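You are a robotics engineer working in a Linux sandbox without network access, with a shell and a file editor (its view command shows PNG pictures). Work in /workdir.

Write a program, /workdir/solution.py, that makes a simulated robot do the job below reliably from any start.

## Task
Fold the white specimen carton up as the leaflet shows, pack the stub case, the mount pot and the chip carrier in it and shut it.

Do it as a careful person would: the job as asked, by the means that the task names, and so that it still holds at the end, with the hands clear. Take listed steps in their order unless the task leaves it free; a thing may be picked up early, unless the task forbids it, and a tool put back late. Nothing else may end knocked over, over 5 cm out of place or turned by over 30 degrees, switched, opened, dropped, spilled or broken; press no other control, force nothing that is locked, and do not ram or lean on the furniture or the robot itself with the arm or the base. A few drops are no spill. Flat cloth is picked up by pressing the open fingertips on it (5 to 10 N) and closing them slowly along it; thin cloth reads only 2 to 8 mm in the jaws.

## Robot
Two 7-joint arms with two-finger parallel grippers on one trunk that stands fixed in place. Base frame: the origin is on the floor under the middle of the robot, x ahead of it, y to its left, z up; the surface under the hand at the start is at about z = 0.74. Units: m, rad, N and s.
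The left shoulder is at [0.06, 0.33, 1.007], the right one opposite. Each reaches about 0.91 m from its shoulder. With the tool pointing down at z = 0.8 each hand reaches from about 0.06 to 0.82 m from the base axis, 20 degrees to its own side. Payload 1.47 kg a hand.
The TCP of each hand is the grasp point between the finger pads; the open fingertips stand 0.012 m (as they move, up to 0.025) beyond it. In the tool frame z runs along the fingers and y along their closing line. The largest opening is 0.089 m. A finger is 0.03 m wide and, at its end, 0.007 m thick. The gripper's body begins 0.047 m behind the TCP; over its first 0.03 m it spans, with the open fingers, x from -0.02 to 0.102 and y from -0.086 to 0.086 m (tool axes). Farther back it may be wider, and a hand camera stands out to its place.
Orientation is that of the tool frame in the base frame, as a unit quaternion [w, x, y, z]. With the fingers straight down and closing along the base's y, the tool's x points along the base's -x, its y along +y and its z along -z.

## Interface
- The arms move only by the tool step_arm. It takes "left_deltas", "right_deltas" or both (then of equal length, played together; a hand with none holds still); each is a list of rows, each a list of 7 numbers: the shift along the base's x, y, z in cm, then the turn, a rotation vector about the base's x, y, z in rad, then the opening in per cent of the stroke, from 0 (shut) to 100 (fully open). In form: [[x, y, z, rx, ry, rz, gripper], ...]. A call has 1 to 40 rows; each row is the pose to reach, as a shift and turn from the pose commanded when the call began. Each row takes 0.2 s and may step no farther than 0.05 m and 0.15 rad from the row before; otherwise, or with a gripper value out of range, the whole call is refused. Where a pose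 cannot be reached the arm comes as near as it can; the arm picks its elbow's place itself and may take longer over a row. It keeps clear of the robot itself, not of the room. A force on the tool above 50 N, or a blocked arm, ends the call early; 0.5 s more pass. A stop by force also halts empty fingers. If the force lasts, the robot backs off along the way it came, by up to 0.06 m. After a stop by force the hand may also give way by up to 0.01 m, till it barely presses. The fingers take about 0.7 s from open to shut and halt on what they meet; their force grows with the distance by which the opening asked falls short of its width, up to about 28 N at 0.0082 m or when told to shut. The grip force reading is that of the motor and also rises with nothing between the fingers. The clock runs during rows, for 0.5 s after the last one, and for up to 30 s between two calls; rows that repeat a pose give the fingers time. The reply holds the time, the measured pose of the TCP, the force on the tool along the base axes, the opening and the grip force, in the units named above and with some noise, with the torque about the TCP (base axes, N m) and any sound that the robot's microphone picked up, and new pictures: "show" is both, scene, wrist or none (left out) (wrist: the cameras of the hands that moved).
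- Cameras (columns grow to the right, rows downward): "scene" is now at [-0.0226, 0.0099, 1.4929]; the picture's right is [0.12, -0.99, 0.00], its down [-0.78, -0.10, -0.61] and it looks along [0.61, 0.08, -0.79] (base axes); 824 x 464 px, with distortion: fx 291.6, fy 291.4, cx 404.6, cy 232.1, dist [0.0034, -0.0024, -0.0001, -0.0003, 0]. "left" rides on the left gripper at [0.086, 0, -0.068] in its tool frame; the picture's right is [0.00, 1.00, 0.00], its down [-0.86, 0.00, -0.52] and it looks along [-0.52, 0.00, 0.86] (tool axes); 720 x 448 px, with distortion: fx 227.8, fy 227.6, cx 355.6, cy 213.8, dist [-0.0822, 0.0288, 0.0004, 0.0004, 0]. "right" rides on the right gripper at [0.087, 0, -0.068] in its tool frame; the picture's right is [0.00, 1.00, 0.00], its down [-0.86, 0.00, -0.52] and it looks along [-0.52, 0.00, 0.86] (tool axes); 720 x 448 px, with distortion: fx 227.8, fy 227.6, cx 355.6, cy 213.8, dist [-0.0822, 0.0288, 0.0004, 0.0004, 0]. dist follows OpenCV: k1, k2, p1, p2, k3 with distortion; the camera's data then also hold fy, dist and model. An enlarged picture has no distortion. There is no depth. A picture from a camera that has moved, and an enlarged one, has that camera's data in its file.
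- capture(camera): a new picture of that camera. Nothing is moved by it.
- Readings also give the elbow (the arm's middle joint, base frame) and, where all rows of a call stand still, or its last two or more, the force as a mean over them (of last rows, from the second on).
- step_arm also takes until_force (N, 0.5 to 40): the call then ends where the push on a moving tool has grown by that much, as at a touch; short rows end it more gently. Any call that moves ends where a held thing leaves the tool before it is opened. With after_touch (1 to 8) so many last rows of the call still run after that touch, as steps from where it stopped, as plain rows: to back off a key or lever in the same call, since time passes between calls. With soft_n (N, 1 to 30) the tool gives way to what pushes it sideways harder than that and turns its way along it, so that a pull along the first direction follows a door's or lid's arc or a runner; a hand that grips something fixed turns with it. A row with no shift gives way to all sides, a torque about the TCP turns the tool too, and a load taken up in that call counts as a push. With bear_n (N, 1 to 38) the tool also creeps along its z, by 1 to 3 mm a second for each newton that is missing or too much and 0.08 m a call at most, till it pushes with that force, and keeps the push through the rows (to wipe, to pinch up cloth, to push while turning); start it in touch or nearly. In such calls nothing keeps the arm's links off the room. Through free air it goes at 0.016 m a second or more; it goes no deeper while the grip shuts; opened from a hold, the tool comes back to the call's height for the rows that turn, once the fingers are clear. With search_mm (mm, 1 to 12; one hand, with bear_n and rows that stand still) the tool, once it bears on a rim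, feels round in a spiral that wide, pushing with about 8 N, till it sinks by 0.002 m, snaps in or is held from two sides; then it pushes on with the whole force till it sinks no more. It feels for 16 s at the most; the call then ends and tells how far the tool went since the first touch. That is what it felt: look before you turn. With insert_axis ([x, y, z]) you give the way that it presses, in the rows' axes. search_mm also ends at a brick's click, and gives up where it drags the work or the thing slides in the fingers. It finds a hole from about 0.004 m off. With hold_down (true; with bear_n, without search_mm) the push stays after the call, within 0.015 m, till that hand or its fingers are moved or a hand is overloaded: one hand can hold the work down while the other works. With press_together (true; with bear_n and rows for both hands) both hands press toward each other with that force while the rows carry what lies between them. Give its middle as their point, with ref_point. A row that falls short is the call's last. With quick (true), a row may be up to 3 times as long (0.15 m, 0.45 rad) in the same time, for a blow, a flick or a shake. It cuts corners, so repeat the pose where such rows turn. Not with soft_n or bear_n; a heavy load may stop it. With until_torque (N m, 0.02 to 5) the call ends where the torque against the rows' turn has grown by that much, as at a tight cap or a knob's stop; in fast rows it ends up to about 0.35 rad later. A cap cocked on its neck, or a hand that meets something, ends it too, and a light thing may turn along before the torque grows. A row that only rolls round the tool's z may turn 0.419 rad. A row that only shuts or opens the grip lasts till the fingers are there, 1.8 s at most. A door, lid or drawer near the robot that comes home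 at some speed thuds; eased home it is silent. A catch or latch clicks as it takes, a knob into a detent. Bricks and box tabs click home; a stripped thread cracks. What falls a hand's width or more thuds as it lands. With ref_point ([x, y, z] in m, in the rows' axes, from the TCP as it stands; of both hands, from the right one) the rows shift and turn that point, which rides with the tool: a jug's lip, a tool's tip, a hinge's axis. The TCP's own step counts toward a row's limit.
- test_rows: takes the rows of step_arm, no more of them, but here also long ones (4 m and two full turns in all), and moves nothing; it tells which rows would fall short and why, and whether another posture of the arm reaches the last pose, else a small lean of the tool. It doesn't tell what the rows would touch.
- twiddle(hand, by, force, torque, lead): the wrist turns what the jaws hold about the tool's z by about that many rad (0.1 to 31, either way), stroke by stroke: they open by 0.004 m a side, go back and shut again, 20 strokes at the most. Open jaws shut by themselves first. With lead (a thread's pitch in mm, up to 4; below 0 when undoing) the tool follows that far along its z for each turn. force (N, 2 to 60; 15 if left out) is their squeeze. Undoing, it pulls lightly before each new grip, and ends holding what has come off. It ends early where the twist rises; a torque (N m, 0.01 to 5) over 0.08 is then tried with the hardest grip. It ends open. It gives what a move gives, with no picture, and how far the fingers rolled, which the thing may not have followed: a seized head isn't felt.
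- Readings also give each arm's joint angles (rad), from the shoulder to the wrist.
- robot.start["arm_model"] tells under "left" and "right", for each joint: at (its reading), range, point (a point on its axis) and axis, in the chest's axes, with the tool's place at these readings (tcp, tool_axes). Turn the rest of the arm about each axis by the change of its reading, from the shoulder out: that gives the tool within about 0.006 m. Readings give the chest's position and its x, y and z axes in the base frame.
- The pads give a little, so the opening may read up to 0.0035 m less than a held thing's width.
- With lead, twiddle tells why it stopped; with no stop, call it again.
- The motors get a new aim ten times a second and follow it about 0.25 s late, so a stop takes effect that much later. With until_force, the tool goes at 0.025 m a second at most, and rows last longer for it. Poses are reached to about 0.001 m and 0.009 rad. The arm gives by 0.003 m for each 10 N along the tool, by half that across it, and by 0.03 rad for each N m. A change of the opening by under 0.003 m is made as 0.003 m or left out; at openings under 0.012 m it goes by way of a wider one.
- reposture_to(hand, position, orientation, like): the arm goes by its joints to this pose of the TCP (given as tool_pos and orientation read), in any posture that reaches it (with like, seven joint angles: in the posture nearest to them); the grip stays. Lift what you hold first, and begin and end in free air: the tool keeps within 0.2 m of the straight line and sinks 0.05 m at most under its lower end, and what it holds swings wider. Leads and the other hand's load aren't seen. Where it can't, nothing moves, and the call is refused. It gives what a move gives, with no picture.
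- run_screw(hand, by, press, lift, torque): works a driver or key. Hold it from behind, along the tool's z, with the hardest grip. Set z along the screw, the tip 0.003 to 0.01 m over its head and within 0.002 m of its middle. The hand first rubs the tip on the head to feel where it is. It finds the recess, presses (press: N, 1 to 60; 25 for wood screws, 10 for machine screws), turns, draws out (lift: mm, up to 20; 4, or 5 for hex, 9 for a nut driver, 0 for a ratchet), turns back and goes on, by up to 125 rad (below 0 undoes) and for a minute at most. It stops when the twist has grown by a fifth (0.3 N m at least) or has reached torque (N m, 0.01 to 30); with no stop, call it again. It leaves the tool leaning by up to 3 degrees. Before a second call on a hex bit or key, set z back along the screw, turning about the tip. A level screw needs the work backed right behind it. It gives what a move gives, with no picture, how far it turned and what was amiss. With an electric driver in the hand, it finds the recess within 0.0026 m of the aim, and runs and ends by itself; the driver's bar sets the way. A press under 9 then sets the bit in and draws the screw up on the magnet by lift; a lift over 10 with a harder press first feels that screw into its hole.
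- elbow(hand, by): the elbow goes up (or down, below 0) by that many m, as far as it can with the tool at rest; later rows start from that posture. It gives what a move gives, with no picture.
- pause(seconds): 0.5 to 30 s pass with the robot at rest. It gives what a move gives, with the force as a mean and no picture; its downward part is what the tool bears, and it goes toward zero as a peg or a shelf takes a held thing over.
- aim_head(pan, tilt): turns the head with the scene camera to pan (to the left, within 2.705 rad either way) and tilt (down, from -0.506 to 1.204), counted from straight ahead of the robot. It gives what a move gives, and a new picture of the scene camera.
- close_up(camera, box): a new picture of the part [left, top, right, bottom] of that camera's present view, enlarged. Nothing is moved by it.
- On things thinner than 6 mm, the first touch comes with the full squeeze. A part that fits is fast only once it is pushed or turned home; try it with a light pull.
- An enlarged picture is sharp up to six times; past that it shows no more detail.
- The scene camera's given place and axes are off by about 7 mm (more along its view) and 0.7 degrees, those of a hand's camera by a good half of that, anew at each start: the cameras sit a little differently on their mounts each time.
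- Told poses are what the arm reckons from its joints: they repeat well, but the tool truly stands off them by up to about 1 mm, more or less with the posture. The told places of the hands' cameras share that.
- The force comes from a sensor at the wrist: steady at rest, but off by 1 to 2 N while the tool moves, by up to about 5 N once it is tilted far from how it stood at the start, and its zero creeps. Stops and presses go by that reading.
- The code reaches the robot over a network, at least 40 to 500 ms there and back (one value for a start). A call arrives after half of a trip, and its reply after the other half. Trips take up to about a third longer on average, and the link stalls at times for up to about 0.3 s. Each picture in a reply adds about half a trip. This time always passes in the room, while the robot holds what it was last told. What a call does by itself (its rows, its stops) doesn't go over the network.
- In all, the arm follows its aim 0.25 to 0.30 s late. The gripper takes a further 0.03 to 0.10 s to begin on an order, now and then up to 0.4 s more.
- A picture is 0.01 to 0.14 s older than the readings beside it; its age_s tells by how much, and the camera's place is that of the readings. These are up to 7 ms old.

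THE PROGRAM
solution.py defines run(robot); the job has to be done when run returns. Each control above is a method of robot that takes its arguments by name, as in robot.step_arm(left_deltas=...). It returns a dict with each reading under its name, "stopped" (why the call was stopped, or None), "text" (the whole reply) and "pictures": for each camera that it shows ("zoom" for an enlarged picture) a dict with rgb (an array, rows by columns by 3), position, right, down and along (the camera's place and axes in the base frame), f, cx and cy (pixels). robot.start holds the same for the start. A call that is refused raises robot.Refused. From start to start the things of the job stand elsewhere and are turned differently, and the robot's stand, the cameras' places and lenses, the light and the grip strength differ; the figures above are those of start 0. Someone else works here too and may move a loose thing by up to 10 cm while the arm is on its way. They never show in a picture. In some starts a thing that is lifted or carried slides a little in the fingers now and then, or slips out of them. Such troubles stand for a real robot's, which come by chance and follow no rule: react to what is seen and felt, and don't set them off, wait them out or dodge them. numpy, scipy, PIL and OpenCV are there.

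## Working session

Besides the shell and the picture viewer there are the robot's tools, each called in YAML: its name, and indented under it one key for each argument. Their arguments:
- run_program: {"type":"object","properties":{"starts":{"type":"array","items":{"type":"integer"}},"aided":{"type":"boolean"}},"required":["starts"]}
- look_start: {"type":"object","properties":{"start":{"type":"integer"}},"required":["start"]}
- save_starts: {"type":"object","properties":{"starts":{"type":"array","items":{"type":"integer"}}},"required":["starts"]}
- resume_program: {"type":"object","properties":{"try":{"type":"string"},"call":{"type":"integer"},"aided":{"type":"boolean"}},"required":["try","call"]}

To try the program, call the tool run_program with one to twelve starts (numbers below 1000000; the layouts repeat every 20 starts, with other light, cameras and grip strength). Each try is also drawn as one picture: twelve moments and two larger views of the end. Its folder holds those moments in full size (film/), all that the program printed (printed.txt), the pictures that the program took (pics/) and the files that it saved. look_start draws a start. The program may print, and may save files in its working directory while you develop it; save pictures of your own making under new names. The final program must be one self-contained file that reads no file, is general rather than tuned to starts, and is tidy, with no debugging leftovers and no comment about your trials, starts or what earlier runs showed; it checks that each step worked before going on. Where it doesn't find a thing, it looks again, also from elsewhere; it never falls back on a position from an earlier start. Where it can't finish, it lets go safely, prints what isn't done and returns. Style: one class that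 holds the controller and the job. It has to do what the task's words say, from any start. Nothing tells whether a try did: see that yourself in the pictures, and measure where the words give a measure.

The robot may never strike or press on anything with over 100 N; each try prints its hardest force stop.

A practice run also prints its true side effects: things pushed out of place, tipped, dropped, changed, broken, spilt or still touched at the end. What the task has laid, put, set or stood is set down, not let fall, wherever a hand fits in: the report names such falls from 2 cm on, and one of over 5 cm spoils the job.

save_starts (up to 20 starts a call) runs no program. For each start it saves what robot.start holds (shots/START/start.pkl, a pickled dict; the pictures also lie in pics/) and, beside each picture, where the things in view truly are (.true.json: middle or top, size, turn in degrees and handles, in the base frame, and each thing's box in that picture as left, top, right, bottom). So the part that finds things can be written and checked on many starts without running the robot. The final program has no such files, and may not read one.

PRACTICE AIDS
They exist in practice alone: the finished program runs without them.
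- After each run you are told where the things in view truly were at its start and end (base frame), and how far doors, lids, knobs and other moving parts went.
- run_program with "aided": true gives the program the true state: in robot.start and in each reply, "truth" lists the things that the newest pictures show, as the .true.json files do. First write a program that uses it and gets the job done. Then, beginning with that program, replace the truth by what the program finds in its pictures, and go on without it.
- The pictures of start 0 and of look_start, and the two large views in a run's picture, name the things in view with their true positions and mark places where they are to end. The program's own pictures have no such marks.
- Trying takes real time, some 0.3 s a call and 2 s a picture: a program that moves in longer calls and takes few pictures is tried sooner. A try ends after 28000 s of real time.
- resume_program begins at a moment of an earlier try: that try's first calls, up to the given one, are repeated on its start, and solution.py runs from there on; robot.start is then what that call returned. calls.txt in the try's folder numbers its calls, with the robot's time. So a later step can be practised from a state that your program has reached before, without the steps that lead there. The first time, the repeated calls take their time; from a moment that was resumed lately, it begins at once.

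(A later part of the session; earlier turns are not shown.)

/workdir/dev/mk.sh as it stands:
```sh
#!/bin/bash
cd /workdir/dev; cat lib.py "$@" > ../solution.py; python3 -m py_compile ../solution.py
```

```bash
cd /workdir; ls; ls src runs | head -100; cat src/a_head.py src/a_model.py src/b_ctrl.py
```

```text
__pycache__
dev
pics
runs
shots
solution.py
src
start0
runs:
002_start0
003_start0
004_start0
005_start0
006_start0
007_start0
008_start0
009_start0
010_start0
011_start0
012_start0
013_start0
014_start0
015_start0
016_start0
017_start0
018_start0
019_start0
020_start0
021_start0
022_start0
023_start0
024_start0
025_start0
026_start0
027_start0
028_start0
029_start0
030_start0
031_start0
032_start0
033_start0
034_start0
035_start0
036_start0
037_start0
038_start0
039_start0
040_start0
041_start0
042_start0
043_start3
043_start7
044_start1
044_start13
044_start14
044_start3
044_start7
044_start8

src:
a_head.py
a_model.py
b_ctrl.py
d_fold.py
dev0.py
mk.sh
x1.py
"""Fold the specimen carton, pack three items in it and shut it.

Lengths are in mm and angles in degrees. The carton's frame has its origin on the table under
the middle of the carton's base, y toward the lid, z up and x toward the far side wall.
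"""
import cv2
import numpy as np
from scipy.optimize import least_squares
from scipy.spatial.transform import Rotation

LEFT, RIGHT = 'left', 'right'
OTHER = {LEFT: RIGHT, RIGHT: LEFT}
SIDE = {LEFT: 1, RIGHT: -1}
UP = np.array([0.0, 0.0, 1.0])
FAR, NEAR, BACK, FRONT = (1, 0), (-1, 0), (0, 1), (0, -1)
EASY = {LEFT: FRONT, RIGHT: BACK}  # where each hand's camera points with a relaxed wrist
STROKE = 89.0
CARD = 3.0

# Half the thickness of the shut fingers (second row) at heights above their tip (first row).
FINGERS = np.array([[0, 8.9, 9, 42, 50, 58, 62, 65], [6, 6, 13, 13, 19, 33, 50, 56]])


def turn(axis, degrees):
    return Rotation.from_rotvec(np.radians(degrees) * np.asarray(axis, float)).as_matrix()


def point(xy, z=0.0):
    return np.array([xy[0], xy[1], z], float)


def sincos(degrees):
    return np.sin(np.radians(degrees)), np.cos(np.radians(degrees))


def tool(camera, lean=(0, 0)):
    """Fingers down, the camera toward `camera`, the wrist leaning by `lean` toward x and y."""
    x = point(camera) / np.hypot(*camera)
    return turn([-lean[1], lean[0], 0], 1) @ np.column_stack([x, np.cross(-UP, x), -UP])


class Failed(Exception):
    """A step of the job could not be done."""


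def mirrored(half):
    return half + [(-x, y) for x, y in reversed(half)]


# The blank's panels, parents first: parent, a point of the hinge, the way the panel runs from it, outline.
PANELS = {
    'base': (None, (0, 0), BACK, mirrored([(81.5, -81.7), (81.5, 81.7)])),
    'front': ('base', (0, -81.7), FRONT, mirrored([(83, -130), (83, -81.7)])),
    'top': ('front', (0, -130), FRONT, mirrored([(83, -136), (83, -130)])),
    'inner': ('top', (0, -136), FRONT, mirrored([(28, -181), (28, -184), (63, -184), (63, -181), (76.5, -181),
                                                 (79.5, -136)])),
    'back': ('base', (0, 81.7), BACK, mirrored([(81, 81.7), (81, 130)])),
    'lid': ('back', (0, 130), BACK, mirrored([(77, 130), (77, 283)])),
    'flap': ('lid', (0, 283), BACK, mirrored([(71, 283), (59, 322)])),
}
for _side, _sign in (('far', 1), ('near', -1)):
    for _name, _parent, (_x, _y), _out, _outline in (
            ('side', 'base', (81.5, 0), (_sign, 0), [(81.5, -78), (130.5, -78), (130.5, 78), (81.5, 78)]),
            ('front ear', _side + ' side', (106, -78), FRONT,
             [(84.5, -136.5), (118, -136.5), (128.5, -118), (128.5, -78), (84.5, -78)]),
            ('back ear', _side + ' side', (106, 78), BACK,
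             [(84.5, 78), (128.5, 78), (128.5, 113), (118, 132), (84.5, 132)]),
            ('wing', 'lid', (77, 220), (_sign, 0),
             [(77, 135), (95, 140), (108, 155), (117, 178), (117, 261), (77, 277)])):
        PANELS[f'{_side} {_name}'] = (_parent, (_sign * _x, _y), _out,
                                      [(_sign * x, y) for x, y in _outline[::_sign]])

# Flaps that are lifted off the table by their edge: middle of the hinge, way out, length.
FLAPS = {'far side': ((81.5, 0), FAR, 49), 'near side': ((-81.5, 0), NEAR, 49),
         'far wing': ((77, 220), FAR, 40), 'near wing': ((-77, 220), NEAR, 40), 'flap': ((0, 283), BACK, 39)}


class CartonJob:
    def __init__(self, robot):
        self.robot = robot
        self.reply = robot.start
        self.arms = robot.start['arm_model']
        self.chest = np.array(robot.start['chest position'])
        self.aim = {}  # per hand: commanded position, rotation and opening
        self.pressing = {}  # per hand that holds the work down: its sideways correction
        for hand in (LEFT, RIGHT):
            self.aim[hand] = (None, None, min(STROKE, 1000 * self.reply[hand + '_grip_width']))
            self.sync(hand)
        self.origin = np.array([0.0, 0.0, 740.0])
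        self.yaw = 0.0
        self.angles = dict.fromkeys(PANELS, 0.0)
        self.mounts = {camera: np.zeros(6) for camera in ('scene', LEFT, RIGHT)}
        self.clicks = 0

    # ------------------------------------------------------------------ frames and readings

    @property
    def axes(self):
        return turn(UP, self.yaw)

    def to_world(self, local):
        return self.origin + np.asarray(local, float) @ self.axes.T

    def to_carton(self, world):
        return (np.asarray(world, float) - self.origin) @ self.axes

    def measured(self, hand):
        w, x, y, z = self.reply[hand + '_orientation']
        return 1000 * np.array(self.reply[hand + '_tool_pos']), Rotation.from_quat([x, y, z, w]).as_matrix()

    def opening(self, hand):
        return 1000 * self.reply[hand + '_grip_width']

    def force(self, hand):
        return np.array(self.reply[hand + '_ft_force']) @ self.axes

    @staticmethod
    def finger_length(opening):
        return 25 - 12 * (opening / STROKE) ** 2

    def tip(self, hand):
        position, rotation = self.measured(hand)
        return self.to_carton(position + rotation[:, 2] * self.finger_length(self.opening(hand)))

    def pose(self, tip, rotation, opening=0.0):
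        """The hand's pose that puts the fingertips' middle at `tip`, given in the carton's frame."""
        rotation = self.axes @ rotation
        return self.to_world(tip) - rotation[:, 2] * self.finger_length(opening), rotation, opening

    def shifted(self, hand, shift=(0, 0, 0), opening=None):
        position, rotation, now = self.aim[hand]
        return position + self.axes @ shift, rotation, now if opening is None else opening

    def sync(self, hand):
        self.aim[hand] = (*self.measured(hand), self.aim[hand][2])

    def call(self, control, **arguments):
        reply = getattr(self.robot, control)(**arguments)
        if 'left_tool_pos' in reply:
            self.reply = reply
        self.clicks += sum(line.count('click') for line in reply['text'].split('\n') if 'heard' in line)
        return reply

    # ------------------------------------------------------------------ moving

    def rows(self, hand, way, step):
        rows = []
        position, rotation, opening = self.aim[hand]
        for goal in way:
            spin = Rotation.from_matrix(goal[1] @ rotation.T).as_rotvec(degrees=True)
            count = max(1, int(np.ceil(max(np.linalg.norm(goal[0] - position) / step,
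                                           np.linalg.norm(spin) / 7.5) - 1e-6)))
            rows += [(position + u * (goal[0] - position), turn(spin, u) @ rotation,
                      opening + u * (goal[2] - opening)) for u in np.arange(1, count + 1) / count]
            position, rotation, opening = goal
        return rows

    def move_both(self, ways, step=40.0, **options):
        """Take each hand through its poses. Returns why the motion stopped early, or None."""
        rows = {hand: self.rows(hand, way, step) for hand, way in ways.items()}
        count = max(map(len, rows.values()))
        rows = {hand: way + way[-1:] * (count - len(way)) for hand, way in rows.items()}
        done = 0
        while done < count:
            deltas = {}
            for hand, way in rows.items():
                start, facing, _ = self.aim[hand]
                deltas[hand + '_deltas'] = [
                    [*((position - start) / 10).tolist(),
                     *Rotation.from_matrix(rotation @ facing.T).as_rotvec().tolist(),
                     float(np.clip(100 * opening / STROKE, 0, 100))]
                    for position, rotation, opening in way[done:done + 40]]
            reply = self.call('step_arm', **deltas, **options)
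            stop = reply['stopped']
            for hand, way in rows.items():
                self.aim[hand] = way[done:done + 40][-1]
                if stop or 'bear_n' in options:
                    self.sync(hand)
            if stop and 'left the tool' in stop:
                done += max(0, int(stop.split('row ')[1].split()[0]) - 1)
            elif stop:
                return stop
            elif 'out of reach' in reply['text'] and any(
                    np.linalg.norm(self.measured(hand)[0] - self.aim[hand][0]) > 15 for hand in rows):
                raise Failed('a pose is out of reach')
            else:
                done += 40
        return None

    def move(self, hand, way, step=40.0, **options):
        return self.move_both({hand: way}, step, **options)

    def stay(self, hand, rows):
        return [self.aim[hand]] * rows

    def kinematics(self, hand, joints):
        """The tool's position (m), rotation and Jacobian at these joint angles."""
        arm = self.arms[hand]
        axes = np.array(arm['axis'])
        turns = Rotation.from_rotvec(axes * (joints - arm['at'])[:, None]).as_matrix()
        rotation, shift = np.eye(3), np.zeros(3)
        points, directions = [], []
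        for pivot, axis, spin in zip(np.array(arm['point']) + self.chest, axes, turns):
            points.append(rotation @ pivot + shift)
            directions.append(rotation @ axis)
            shift = shift + rotation @ (pivot - spin @ pivot)
            rotation = rotation @ spin
        position = rotation @ (arm['tcp'] + self.chest) + shift
        jacobian = np.vstack([np.cross(directions, position - np.array(points)).T, np.transpose(directions)])
        return position, rotation @ np.transpose(arm['tool_axes']), jacobian

    def posture(self, hand, pose):
        """Joint angles for a pose with the elbow up, and how far (mm) they fall short of it."""
        arm = self.arms[hand]
        low, high = np.transpose(arm['range'])
        goal = pose[0] / 1000
        away = goal - self.chest - arm['point'][0]
        weights = np.array([1, 1, 1, 0.3, 0.3, 0.3])
        found = []
        for roll in (-2, 0, 2):
            joints = np.array([np.arctan2(away[1], away[0]) * arm['axis'][0][2], 0.4, 0, 1.6, 0, 1.2, roll])
            for count in range(40):
                position, rotation, jacobian = self.kinematics(hand, joints)
                error = weights * np.r_[goal - position, Rotation.from_matrix(pose[1] @ rotation.T).as_rotvec()]
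                jacobian = jacobian * weights[:, None]
                inverse = jacobian.T @ np.linalg.inv(jacobian @ jacobian.T + 1e-4 * np.eye(6))
                wish = np.clip(low + 0.4 - joints, 0, None) - np.clip(joints - high + 0.4, 0, None)
                wish[2] -= joints[2] * (count < 30)
                change = inverse @ error + 0.3 * (wish - inverse @ jacobian @ wish)
                joints = np.clip(joints + change / max(1, np.abs(change).max() / 0.3), low + 0.03, high - 0.03)
            short = 1000 * np.linalg.norm(error)
            found.append((short + 0.1 * abs(joints[6]) + 0.1 * abs(joints[2]), short, joints))
        _, short, joints = min(found, key=lambda entry: entry[0])
        return joints, short

    def travel(self, hand, xy, rotation, opening=0.0, z=110.0):
        """Rise, then go through free air to a point over the work, ending with the elbow up."""
        goal = self.pose(point(xy, z), rotation, opening)
        rise = self.origin[2] + 135 - self.aim[hand][0][2]
        if rise > 2:
            self.move(hand, [self.shifted(hand, UP * rise)])
        x, y, z, w = Rotation.from_matrix(goal[1]).as_quat().tolist()
        self.call('reposture_to', hand=hand, position=(goal[0] / 1000).tolist(), orientation=[w, x, y, z],
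                  like=self.posture(hand, goal)[0].tolist())
        self.sync(hand)
        if np.linalg.norm(self.aim[hand][0] - goal[0]) > 2 or abs(opening - self.aim[hand][2]) > 1:
            self.move(hand, [goal])
        self.aim[hand] = goal

    def park(self, *hands):
        for hand in hands or (LEFT, RIGHT):
            spot = self.to_carton([330, 370 * SIDE[hand], 0])
            if np.linalg.norm(self.tip(hand) - point(spot, 180)) > 30:
                self.travel(hand, spot, self.axes.T @ tool(EASY[hand]), self.aim[hand][2], 180)

    def press(self, hand, way, force):
        self.pressing.setdefault(hand, np.zeros(3))
        self.move(hand, way, step=2, bear_n=force, hold_down=True, insert_axis=[0, 0, -1])

    def hold(self, hand, xy, rotation, force, opening=0.0, z=CARD, bias=(0, 0)):
        """Come down on the carton and keep it pressed to the table without pushing it aside."""
        self.move(hand, [self.pose(point(xy, z + 12), rotation, opening)])
        rest = self.force(hand)
        self.move(hand, [self.pose(point(xy, z - 6), rotation, opening)], until_force=2)
        self.press(hand, self.stay(hand, 4), force)
        self.pressing[hand] = point((self.force(hand) - rest)[:2] + bias) / 1.5
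        self.press(hand, [self.shifted(hand, self.pressing[hand])] * 3, force)

    def release(self, hand, rise=55.0):
        back = 16 * UP - self.pressing.pop(hand, np.zeros(3))
        self.move(hand, [self.shifted(hand, back), self.shifted(hand, back + rise * UP)], step=8)
        self.sync(hand)
```

```bash
cd /workdir; cat src/d_fold.py; cat src/dev0.py src/x1.py; cat src/mk.sh
```

```text
    # ------------------------------------------------------------------ single flaps

    def lift_edge(self, hand, hinge, out, length, rotation, top=50):
        """Push on a flat flap's edge and carry it up along its arc, so that it rests raised."""
        hinge, out = point(hinge), point(out)

        def beside(radius, z):
            return self.pose(hinge + out * (radius + 6) + UP * z, rotation)

        self.move(hand, [beside(length + 4, 8)])
        self.move(hand, [beside(length + 4, -2)], until_force=2)
        z = self.tip(hand)[2]
        z = z - 2.5 if z > -1.5 else -2
        self.move(hand, [beside(length + 4, z), beside(length - 2, z)], step=2.5)
        push = dict(bear_n=14, insert_axis=(-self.axes @ out).tolist())
        self.move(hand, self.stay(hand, 3), **push)
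        arc = [length * (UP * s - out * (1 - c)) for s, c in zip(*sincos(np.linspace(0, top, 21)[1:]))]
        self.move(hand, [self.shifted(hand, shift) for shift in arc], **push)
        self.move(hand, [self.shifted(hand, 30 * out)], step=10)
        self.sync(hand)

    def crease(self, hand, hinge, out, length, camera, angle, lean=0):
        """Bend a raised flap over to `angle` and let it spring back slowly."""
        hinge, out = point(hinge), point(out)

        def behind(now):
            s, c = sincos(now)
            radius = length - np.interp(now, [0.75 * angle, 0.88 * angle], [21, 13])
            tilt = np.interp(now, [70, 115], [0, lean])
            z = max(2, length * s - 19.5) if now <= 90 else 1.5 + radius * s - 1.5 * c
            along = np.linspace(0, length, 200)
            height = 1.5 + along * s - 1.5 * c - z
            gaps = along * c + 1.5 * s + np.interp(height, *FINGERS) - height * sincos(tilt)[0]
            reach = radius * c + 6 if now > 135 else gaps[height >= 0].max()
            return self.pose(hinge + out * reach + UP * z, tool(camera, tilt * out))

        way = [self.pose(hinge + out * (length + 17) + UP * z, tool(camera)) for z in (25, 2.5)]
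        self.move(hand, way + [behind(now) for now in np.r_[np.arange(18, angle, 6), angle, angle]], step=10)
        self.note(' deep')
        rest = 0.55 * min(angle, 172) - 10
        self.move(hand, [behind(now) for now in np.r_[np.arange(angle, rest + 20, -6), np.arange(rest + 20, rest - 12, -2)]])
        self.note(' eased')
        self.move(hand, [self.shifted(hand, 8 * out), self.shifted(hand, 12 * out + 60 * UP)], step=20)

    def fold_flap(self, name, hand, camera, spot, holding, angle, lean=0):
        """One hand holds the carton down at `spot` while the other folds the flap."""
        hinge, out, length = FLAPS[name]
        holder = OTHER[hand]
        self.park(hand)
        self.travel(holder, spot, holding)
        self.travel(hand, np.add(hinge, np.multiply(out, length + 10)), tool(camera))
        self.locate()
        self.hold(holder, spot, holding, 30, bias=np.multiply(out, 4))
        self.locate()
        self.lift_edge(hand, hinge, out, length, tool(camera))
        self.crease(hand, hinge, out, length, camera, angle, lean)
        self.release(holder)
        self.note(name)

    # ------------------------------------------------------------------ the tray

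    def fold_sides(self):
        self.fold_flap('far side', RIGHT, BACK, (-49.5, 0), tool(FRONT, (-12, 25)), 148)
        self.fold_flap('near side', LEFT, FRONT, (49.5, 0), tool(BACK, (0, -25)), 148, 20)

    def fold_ear(self, hand, across, along, gap):
        """One finger sweeps the ear round and pinches it to its wall, which the other finger backs."""
        rotation = tool(EASY[hand])

        def jaws(inner, y, outer, z=10):
            return self.pose([across * (inner + outer) / 2, along * y, z], rotation, outer - inner)

        self.travel(hand, (across * 127, along * 124), rotation)
        self.locate()
        sweep = [(127, 124, 127), (105, 124, 119), (85, 122, 116), (68, 113, 116),
                 (58, 100, 116), (54, 85, 116), (54, 65, 116), (58, 50, 116)]
        self.move(hand, [jaws(*row) for row in sweep], step=12)
        pinch = [(63, 47, 113), (68, 45, 110), (72, 45, 104), (76, 45, 98), (77, 45, 91)] + [(85, 45, 85)] * 4
        self.move(hand, [jaws(min(inner, 85 - gap), y, outer) for inner, y, outer in pinch])
        leave = [(72, 45, 90), (66, 45, 96), (58, 47, 102), (54, 52, 108), (50, 62, 114), (50, 80, 114),
                 (50, 96, 114)]
        self.move(hand, [jaws(min(inner, 85 - gap), y, outer) for inner, y, outer in leave]
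                  + [jaws(50, 96, 114, 85)], step=12)
        self.note('ear')

    def fold_ears(self):
        for hand, along, spot, gap in ((RIGHT, -1, (0, 200), 26), (LEFT, 1, (0, -160), 8)):
            holder = OTHER[hand]
            self.park(hand)
            self.travel(holder, spot, tool(EASY[holder]), STROKE)
            self.locate()
            self.hold(holder, spot, tool(EASY[holder]), 20, STROKE)
            for across in (1, -1):
                self.fold_ear(hand, across, along, gap)
            self.release(holder)
            self.park(holder)

    def astride(self, y, z, opening=0.0, lean=0.0):
        """The right hand over the front wall, with the tip of its inner finger at y and z."""
        s, c = sincos(lean)
        return self.pose([0, y - opening / 2 * c, z - opening / 2 * s], tool(FAR, (0, -lean)), opening)

    def raise_front(self):
        holding = tool(FAR, (0, 25))
        self.travel(LEFT, (0, 45), holding)
        self.travel(RIGHT, (0, -192), tool(FAR))
        self.locate()
        self.hold(LEFT, (0, 45), holding, 30, bias=(0, -2))
        self.locate()
        self.lift_edge(RIGHT, (0, -130), FRONT, 51, tool(FAR), top=58)
        under = [(-200, 20), (-200, 2.5), (-190, 2.5), (-184, 10), (-175, 20), (-164, 28), (-154, 36),
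                 (-141, 47), (-126, 58), (-106, 66, 0, 8), (-86, 68, 0, 15), (-70, 66, 0, 20), (-60, 62, 0, 20)]
        self.move(RIGHT, [self.astride(*row) for row in under], step=5.5)
        self.release(LEFT)
        self.note('front up')

    def square_sides(self):
        """Press both back ears down with the open left hand, which pulls the sides upright."""
        rotation = tool(BACK, (0, 6))

        def on_ears(x, z):
            return self.pose([0, 77, z], rotation, min(STROKE, 2 * (x - 6)))

        self.move(LEFT, [self.pose([0, 77, 85], tool(FAR, (0, 25)))]
                  + [self.pose([0, 77, 85], tool(sincos(90 - spin), (0, 25 - 19 * spin / 90)))
                     for spin in (30, 60)] + [self.pose([0, 77, 85], rotation, STROKE)])
        self.locate()
        arc = zip(*sincos(np.r_[np.arange(72, 92.1, 2), 92, 92]))
        self.move(LEFT, [on_ears(51, 57)] + [on_ears(81.5 + 42 * c - 44.5 * s, 1 + 42 * s + 44.5 * c) for s, c in arc])
        self.note('squared')

    def roll_over(self):
        """The outer finger backs the front wall while the inner one folds the inner wall down."""
        self.move(RIGHT, [self.astride(*row) for row in
                          ((-52, 57, 0, 15), (-47, 50, 0, 10), (-46, 44, 0, 5), (-46, 50))], step=4)
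        self.move(RIGHT, [self.astride(-46, 51, opening) for opening in range(6, 61, 6)]
                  + [self.astride(-46, 50, 60, lean) for lean in range(0, 31, 5)]
                  + [self.astride(-45, 50, 55, 32), self.astride(-45, 49, 50, 32)])
        self.note('tilted')
        way = []
        for angle in range(95, 151, 5):
            s, c = sincos(angle)
            lean = np.interp(angle, [95, 120, 150], [32, 25, 12])
            radius = np.interp(angle, [95, 150], [31, 36])
            y = -75.5 + radius * s - 1.5 * c
            way.append(self.astride(y, 50 + radius * c + 1.5 * s, (y + 84) / sincos(lean)[1], lean))
        self.move(RIGHT, way)
        self.note('150')

    def seat_tabs(self):
        """Pinch the inner wall against the front wall, which brings its tabs to their slots."""
        self.move(LEFT, [self.shifted(LEFT, UP * rise, opening) for rise, opening in ((5, 69), (12, 85), (50, 85))],
                  step=5)
        holding = tool(FAR, (0, 28))
        self.move(LEFT, [self.pose([0, 77 + 13 * spin / 90, 85], tool(sincos(spin), (0, 6 + 22 * spin / 90)))
                         for spin in (30, 60, 90)] + [self.pose([0, 25, 60], holding)])
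        self.hold(LEFT, (0, 25), holding, 35)
        self.locate()
        self.move(RIGHT, [self.astride(*row) for row in ((-56, 12, 28, 3), (-58, 7, 26, 2), (-61, 6, 23, 1))], step=3)
        self.move(RIGHT, [self.astride(y, z, y + 84) for y, z in ((-64, 7), (-67, 9), (-70, 11), (-73, 13))
                          for _ in range(3)])
        self.note('p11')
        for cycle in range(2):
            for z in (13, 16, 20, 12, 5):
                self.move(RIGHT, [self.astride(-78, z)] * 3, step=2)
                self.note('z%d %.1f %.0f' % (z, self.opening(RIGHT), self.reply['right_finger_force']))
            if self.clicks:
                break
            self.move(RIGHT, [self.astride(-71, 6, 14)] * 2 + [self.astride(-68, 6, 18)] * 3)
            self.note('loose')
        self.move(RIGHT, [self.astride(-71, 8, 16)] + [self.astride(-68, 8, 22)] * 3)
        self.move(RIGHT, [self.astride(*row) for row in ((-55, 8, 40), (-40, 30, 60), (-40, 90, 60))], step=10)
        self.release(LEFT)
        self.note('seated')

    def click_tabs(self):
        self.travel(LEFT, (0, 160), tool(FAR), z=130)
        self.travel(RIGHT, (0, -75), tool(FAR))
        self.locate()
        self.move(RIGHT, [self.pose([0, -75, 60], tool(FAR))])
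        self.move(RIGHT, [self.pose([0, -75, 44], tool(FAR))], until_force=3)
        for force in (10, 28):
            self.press(RIGHT, self.stay(RIGHT, 7), force)
        self.release(RIGHT)
        self.note('clicked %d' % self.clicks)
        if not self.clicks:
            raise Failed('the tabs did not click')

    def fold_front(self):
        self.raise_front()
        self.square_sides()
        self.roll_over()
        self.seat_tabs()
        self.click_tabs()

    # ------------------------------------------------------------------ the lid

    def fold_lid_flaps(self):
        """The wings rest square, to drop in by themselves; the flap stays springy, to hold the lid."""
        self.fold_flap('far wing', LEFT, FRONT, (-66, 220), tool(BACK, (-15, -20)), 182)
        self.fold_flap('near wing', RIGHT, BACK, (55, 220), tool(FRONT, (0, 25)), 182, 25)
        self.fold_flap('flap', LEFT, FAR, (0, 142), tool(FAR, (0, -8)), 148, 25)

    def on_lid(self, wall, lid, radius, lean):
        """The shut left fingers touching the lid's outside, `radius` from its hinge."""
        s, c = sincos(wall + lid)
        along, normal = np.array([c, s]), np.array([s, -c])
        heights = np.r_[0, np.arange(9, 120.0)]
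        s, c = sincos(lean)
        side = np.outer(heights, [s, c]) + np.outer(np.interp(heights, *FINGERS), [-c, s])
        beside = (radius + side @ along <= 154.5) | (heights == 0)
        s, c = sincos(wall)
        tip = [81.7 + 48.3 * c, 1.5 + 48.3 * s] + radius * along + (1.5 - (side @ normal)[beside].min()) * normal
        return self.pose([0, *tip], tool(FAR, (0, lean)))

    def raise_lid(self):
        """Crease the back wall by lifting the lid by its flap, then get under the lid and push it over."""
        lean = 90 - self.angles['flap']
        rotation, holding = tool(FAR, (0, lean)), tool(FAR, (0, -48))
        grip = np.array([0, 283, 1.5]) - 13 * rotation[:, 2]
        above = grip - 90 * rotation[:, 2]
        self.travel(LEFT, above, rotation, 36, above[2])
        self.travel(RIGHT, (0, -76), holding)
        self.locate()
        self.hold(RIGHT, (0, -76), holding, 20, z=55)
        self.locate()
        self.move(LEFT, [self.pose(grip - 6 * rotation[:, 2], rotation, 36)]
                  + [self.pose(grip, rotation, opening) for opening in (24, 12, 6, 0, 0, 0)])
        hinge = np.array([0, 81.7, 1.5])

        def swung(angle, pull, back=0, opening=0):
            swing = turn([1, 0, 0], angle)
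            position, facing, _ = self.pose(hinge + swing @ (grip - hinge + [0, pull, 0]), swing @ rotation)
            return position - back * facing[:, 2], facing, opening

        self.move(LEFT, [swung(angle, 3) for angle in range(0, 61, 3)]
                  + [swung(angle, (angle - 18) / 20) for angle in range(57, 17, -3)])
        self.move(LEFT, [swung(18, 0, 0, 12), swung(18, 0, 0, 22), swung(18, 0, 0, 36), swung(18, 0, 50, 36)], step=15)
        self.note('lid raised')
        round_flap = [(320, 130, 15), (330, 100, 30), (325, 40, 45)]
        self.move(LEFT, [self.pose([0, y, z], tool(FAR, (0, lean))) for y, z, lean in round_flap])
        under = [self.pose([0, y, 7], tool(FAR, (0, 45))) for y in (305, 270)]
        arc = [(12, 0, 135, 45), (20, 0, 135, 45), (27, 3, 135, 45), (35, 8, 135, 45), (44, 14, 130, 45),
               (52, 22, 120, 45), (60, 28, 95, 42), (70, 28, 60, 37), (80, 25, 30, 30), (88, 22, 15, 25)]
        self.move(LEFT, under + [self.on_lid(*row) for row in arc], step=11)
        self.note('back up')
        over = [(90, 40, 25, 20), (90, 48, 45, 20), (90, 55, 72, 20), (90, 64, 70, 20), (90, 70, 69, 20)]
        self.move(LEFT, [self.on_lid(*row) for row in over], step=5)
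        self.note('lid 70')

    def tuck_lid(self):
        """The finger on the front wall rolls upright and so guides the flap in behind that wall."""
        edge = self.to_world([0, -80, 51])
        position, rotation, _ = self.aim[RIGHT]
        rolls = [turn(self.axes[:, 0], -angle) for angle in np.r_[np.linspace(2, 31, 15), 31]]
        self.move(RIGHT, [(edge + roll @ (position - edge), roll @ rotation, 0) for roll in rolls],
                  bear_n=14, hold_down=True, insert_axis=[0, 0, -1])
        self.note('rolled')
        self.move(LEFT, [self.on_lid(90, lid, 68, 20) for lid in (75, 80, 84)], step=3)
        self.note('lid 84')
        self.pressing.pop(RIGHT)
        self.move(RIGHT, [self.shifted(RIGHT, shift) for shift in ((0, -2, 12), (0, -15, 20), (0, -90, 50))], step=8)
        self.move(LEFT, [self.on_lid(90, lid, 66, 20) for lid in (86, 87, 88, 89, 90, 90)])
        self.note('lid 90')
        self.move(LEFT, [self.shifted(LEFT, 6 * UP), self.shifted(LEFT, 40 * UP)], step=4)


import pickle, time
NAMES={'left side':'near side','right side':'far side','left front ear':'near front ear','right front ear':'far front ear','left back ear':'near back ear','right back ear':'far back ear','front wall':'front','wall top':'top','inner wall':'inner','back wall':'back','lid':'lid','lid flap':'flap','left lid wing':'near wing','right lid wing':'far wing'}
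SH={'near side':'ns','far side':'fs','near front ear':'nfe','far front ear':'ffe','near back ear':'nbe','far back ear':'fbe','front':'fw','top':'wt','inner':'iw','back':'bw','lid':'lid','flap':'lf','near wing':'nw','far wing':'fwg'}
class Dev(CartonJob):
    def __init__(s,robot):
        s.T={}; s.fresh=set(); s.ncall=0; s.logf=open('log.txt','w'); s.nrec=0; s.t0=time.time(); s.shots=[]
        s.eat(robot.start); CartonJob.__init__(s,robot)
    def eat(s,r):
        if r.get('truth'):
            s.fresh=set()
            for t in r['truth']:
                n=t['name'].replace('white specimen carton ',''); n=NAMES.get(n,n); s.T[n]=t; s.fresh.add(n)
    def call(s,control,**a):
        s.ncall+=1; r=CartonJob.call(s,control,**a); s.eat(r)
        if r.get('stopped') and 'changed by as much' not in r['stopped']: s.log('  !stop',r['stopped'][:110])
        for l in r['text'].split('\n'):
            if 'heard' in l or 'out of reach' in l or 'other arm' in l: s.log('  !',l[:160])
        return r
    def log(s,*a): print(*a,file=s.logf,flush=True)
    def true_pose(s):
        if 'white specimen carton' not in s.T: return None
        c=s.T['white specimen carton']; yaw=np.radians(c['yaw'])
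        K={'front':(0,-81.7),'back':(0,81.7),'near side':(-81.5,0),'far side':(81.5,0)}
        if abs(s.T.get('back',{}).get('now',9))<0.5 and abs(s.T['lid']['now'])<0.5: K['lid']=(0,130); K['flap']=(0,283)
        A=[(0,0)];Q=[c['centre'][:2]]
        for n,k in K.items():
            if n in s.fresh: A.append(k);Q.append(s.T[n]['pivot'][:2])
        A=np.array(A,float);Q=1000*np.array(Q)
        if len(A)>2:
            a=A-A.mean(0);q=Q-Q.mean(0); y2=np.arctan2((a[:,0]*q[:,1]-a[:,1]*q[:,0]).sum(),(a*q).sum())
            yaw=np.clip(y2,yaw-0.0087,yaw+0.0087)
        yaw=np.degrees(yaw); return np.r_[Q.mean(0)-turn(UP,yaw)[:2,:2]@A.mean(0),yaw]
    def true_angles(s): return {n:s.T[n]['now'] for n in SH if n in s.T}
    def note(s,tag):
        p=s.true_pose(); o='%-11s c%d t%.0f'%(tag,s.ncall,s.reply['time'])
        for h in(LEFT,RIGHT): o+=' %s%s F%s w%.0f'%(h[0].upper(),np.round(s.tip(h)).astype(int).tolist(),np.round(s.force(h)).astype(int).tolist(),s.opening(h))
        if p is not None:
            o+=' | %.0f,%.0f,%.1f t%s '%(*s.to_carton([p[0],p[1],740])[:2],p[2]-s.yaw,s.T['white specimen carton'].get('tilt'))
            o+=' '.join('%s%s%.0f'%(SH[n],'=' if n in s.fresh else '~',v) for n,v in s.true_angles().items() if abs(v)>1)
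        s.log(o.replace(', ',','))
    def record(s,pics,tag=''):
        s.nrec+=1
        P={k:{a:(b if a!='rgb' else cv2.imencode('.png',b)[1]) for a,b in v.items()} for k,v in pics.items()}
        pickle.dump(dict(pics=P,pose=s.true_pose(),angles=s.true_angles(),fresh=set(s.fresh),truth=dict(s.T),tag=tag,est=(s.origin.copy(),s.yaw,dict(s.angles)),mounts=dict(s.mounts),reply={k:v for k,v in s.reply.items() if k not in('pictures','truth')},ncall=s.ncall),open('rec%03d.pkl'%s.nrec,'wb'))
class X(Dev):
    def locate(s,tag='',cams=(LEFT,RIGHT)):
        pics={c:s.call('capture',camera=c)['pictures'][c] for c in cams}
        p=s.true_pose(); s.origin[:2]=p[:2]; s.yaw=p[2]; s.angles.update(s.true_angles()); s.record(pics,tag)
    def drag(s,x,y,yaw):
        spots={LEFT:(0,240),RIGHT:(0,-160)}; R=tool(FAR)
        for h in spots: s.travel(h,spots[h],R)
        s.locate('drag')
        for h in spots:
            s.move(h,[s.pose(point(spots[h],12),R)]); s.move(h,[s.pose(point(spots[h],-5),R)],until_force=2); s.note('touch')
        push=dict(bear_n=18,insert_axis=[0,0,-1])
        s.move_both({h:s.stay(h,5) for h in spots},**push); s.note('pressed')
        tips={h:s.tip(h) for h in spots}; a=np.r_[s.origin[:2],s.yaw]; b=np.array([x,y,yaw]); ways={h:[] for h in spots}
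        for u in np.r_[np.linspace(0,1,25)[1:],1]:
            c=a+u*(b-a); s.origin[:2]=c[:2]; s.yaw=c[2]
            for h in spots: ways[h].append(s.pose(tips[h],R))
        s.move_both(ways,**push); s.note('dragged')
        s.move_both({h:[s.shifted(h,15*UP),s.shifted(h,100*UP)] for h in spots},step=10); s.note('up')
        s.locate('dragged')
GOAL={13:(520,-150),3:(490,-130),7:(400,-40),8:(365,-150),14:(520,-50),1:(420,-40)}
def run(robot):
    s=X(robot)
    try:
        p=s.true_pose(); s.origin[:2]=p[:2]; s.yaw=p[2]
        n=min(((.518,-.119,3),(.402,.092,7),(.347,-.154,8),(.603,-.215,13),(.551,.079,14),(.428,.057,1)),key=lambda e:np.hypot(e[0]*1000-p[0],e[1]*1000-p[1]))[2]
        s.park(); s.call('aim_head',pan=0,tilt=0.95); s.locate('survey',('scene',))
        s.drag(*GOAL[n],0)
        if abs(s.yaw)>4: s.drag(*GOAL[n],0)
        for cam in(FAR,FRONT,BACK):
            s.travel(LEFT,(0,230),tool(cam),z=120); s.travel(RIGHT,(0,-100),tool(cam),z=120); s.locate('cal',(LEFT,RIGHT,'scene') if cam==FAR else (LEFT,RIGHT))
        s.fold_sides(); s.fold_ears(); s.fold_front(); s.fold_lid_flaps(); s.park(); s.locate('parked',('scene',)); s.raise_lid(); s.tuck_lid(); s.park(); s.locate('end',('scene',)); s.note('end')
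    except Exception as e:
        import traceback; s.note('EXC'); s.log(traceback.format_exc()[-700:])
    s.log('real',time.time()-s.t0)
#!/bin/bash
cd /workdir/src; python3 - "$@" <<'P'
import sys,os
h=open('a_head.py').read(); i=h.index('def turn(')
s=h[:i]+open('a_model.py').read()+h[i:]
for f in('b_ctrl.py','c_see.py','d_fold.py','e_pack.py','f_job.py'):
    if os.path.exists(f): s+=open(f).read()
for f in sys.argv[1:]: s+=open(f).read()
open('../solution.py','w').write(s)
P
python3 -m py_compile ../solution.py
```

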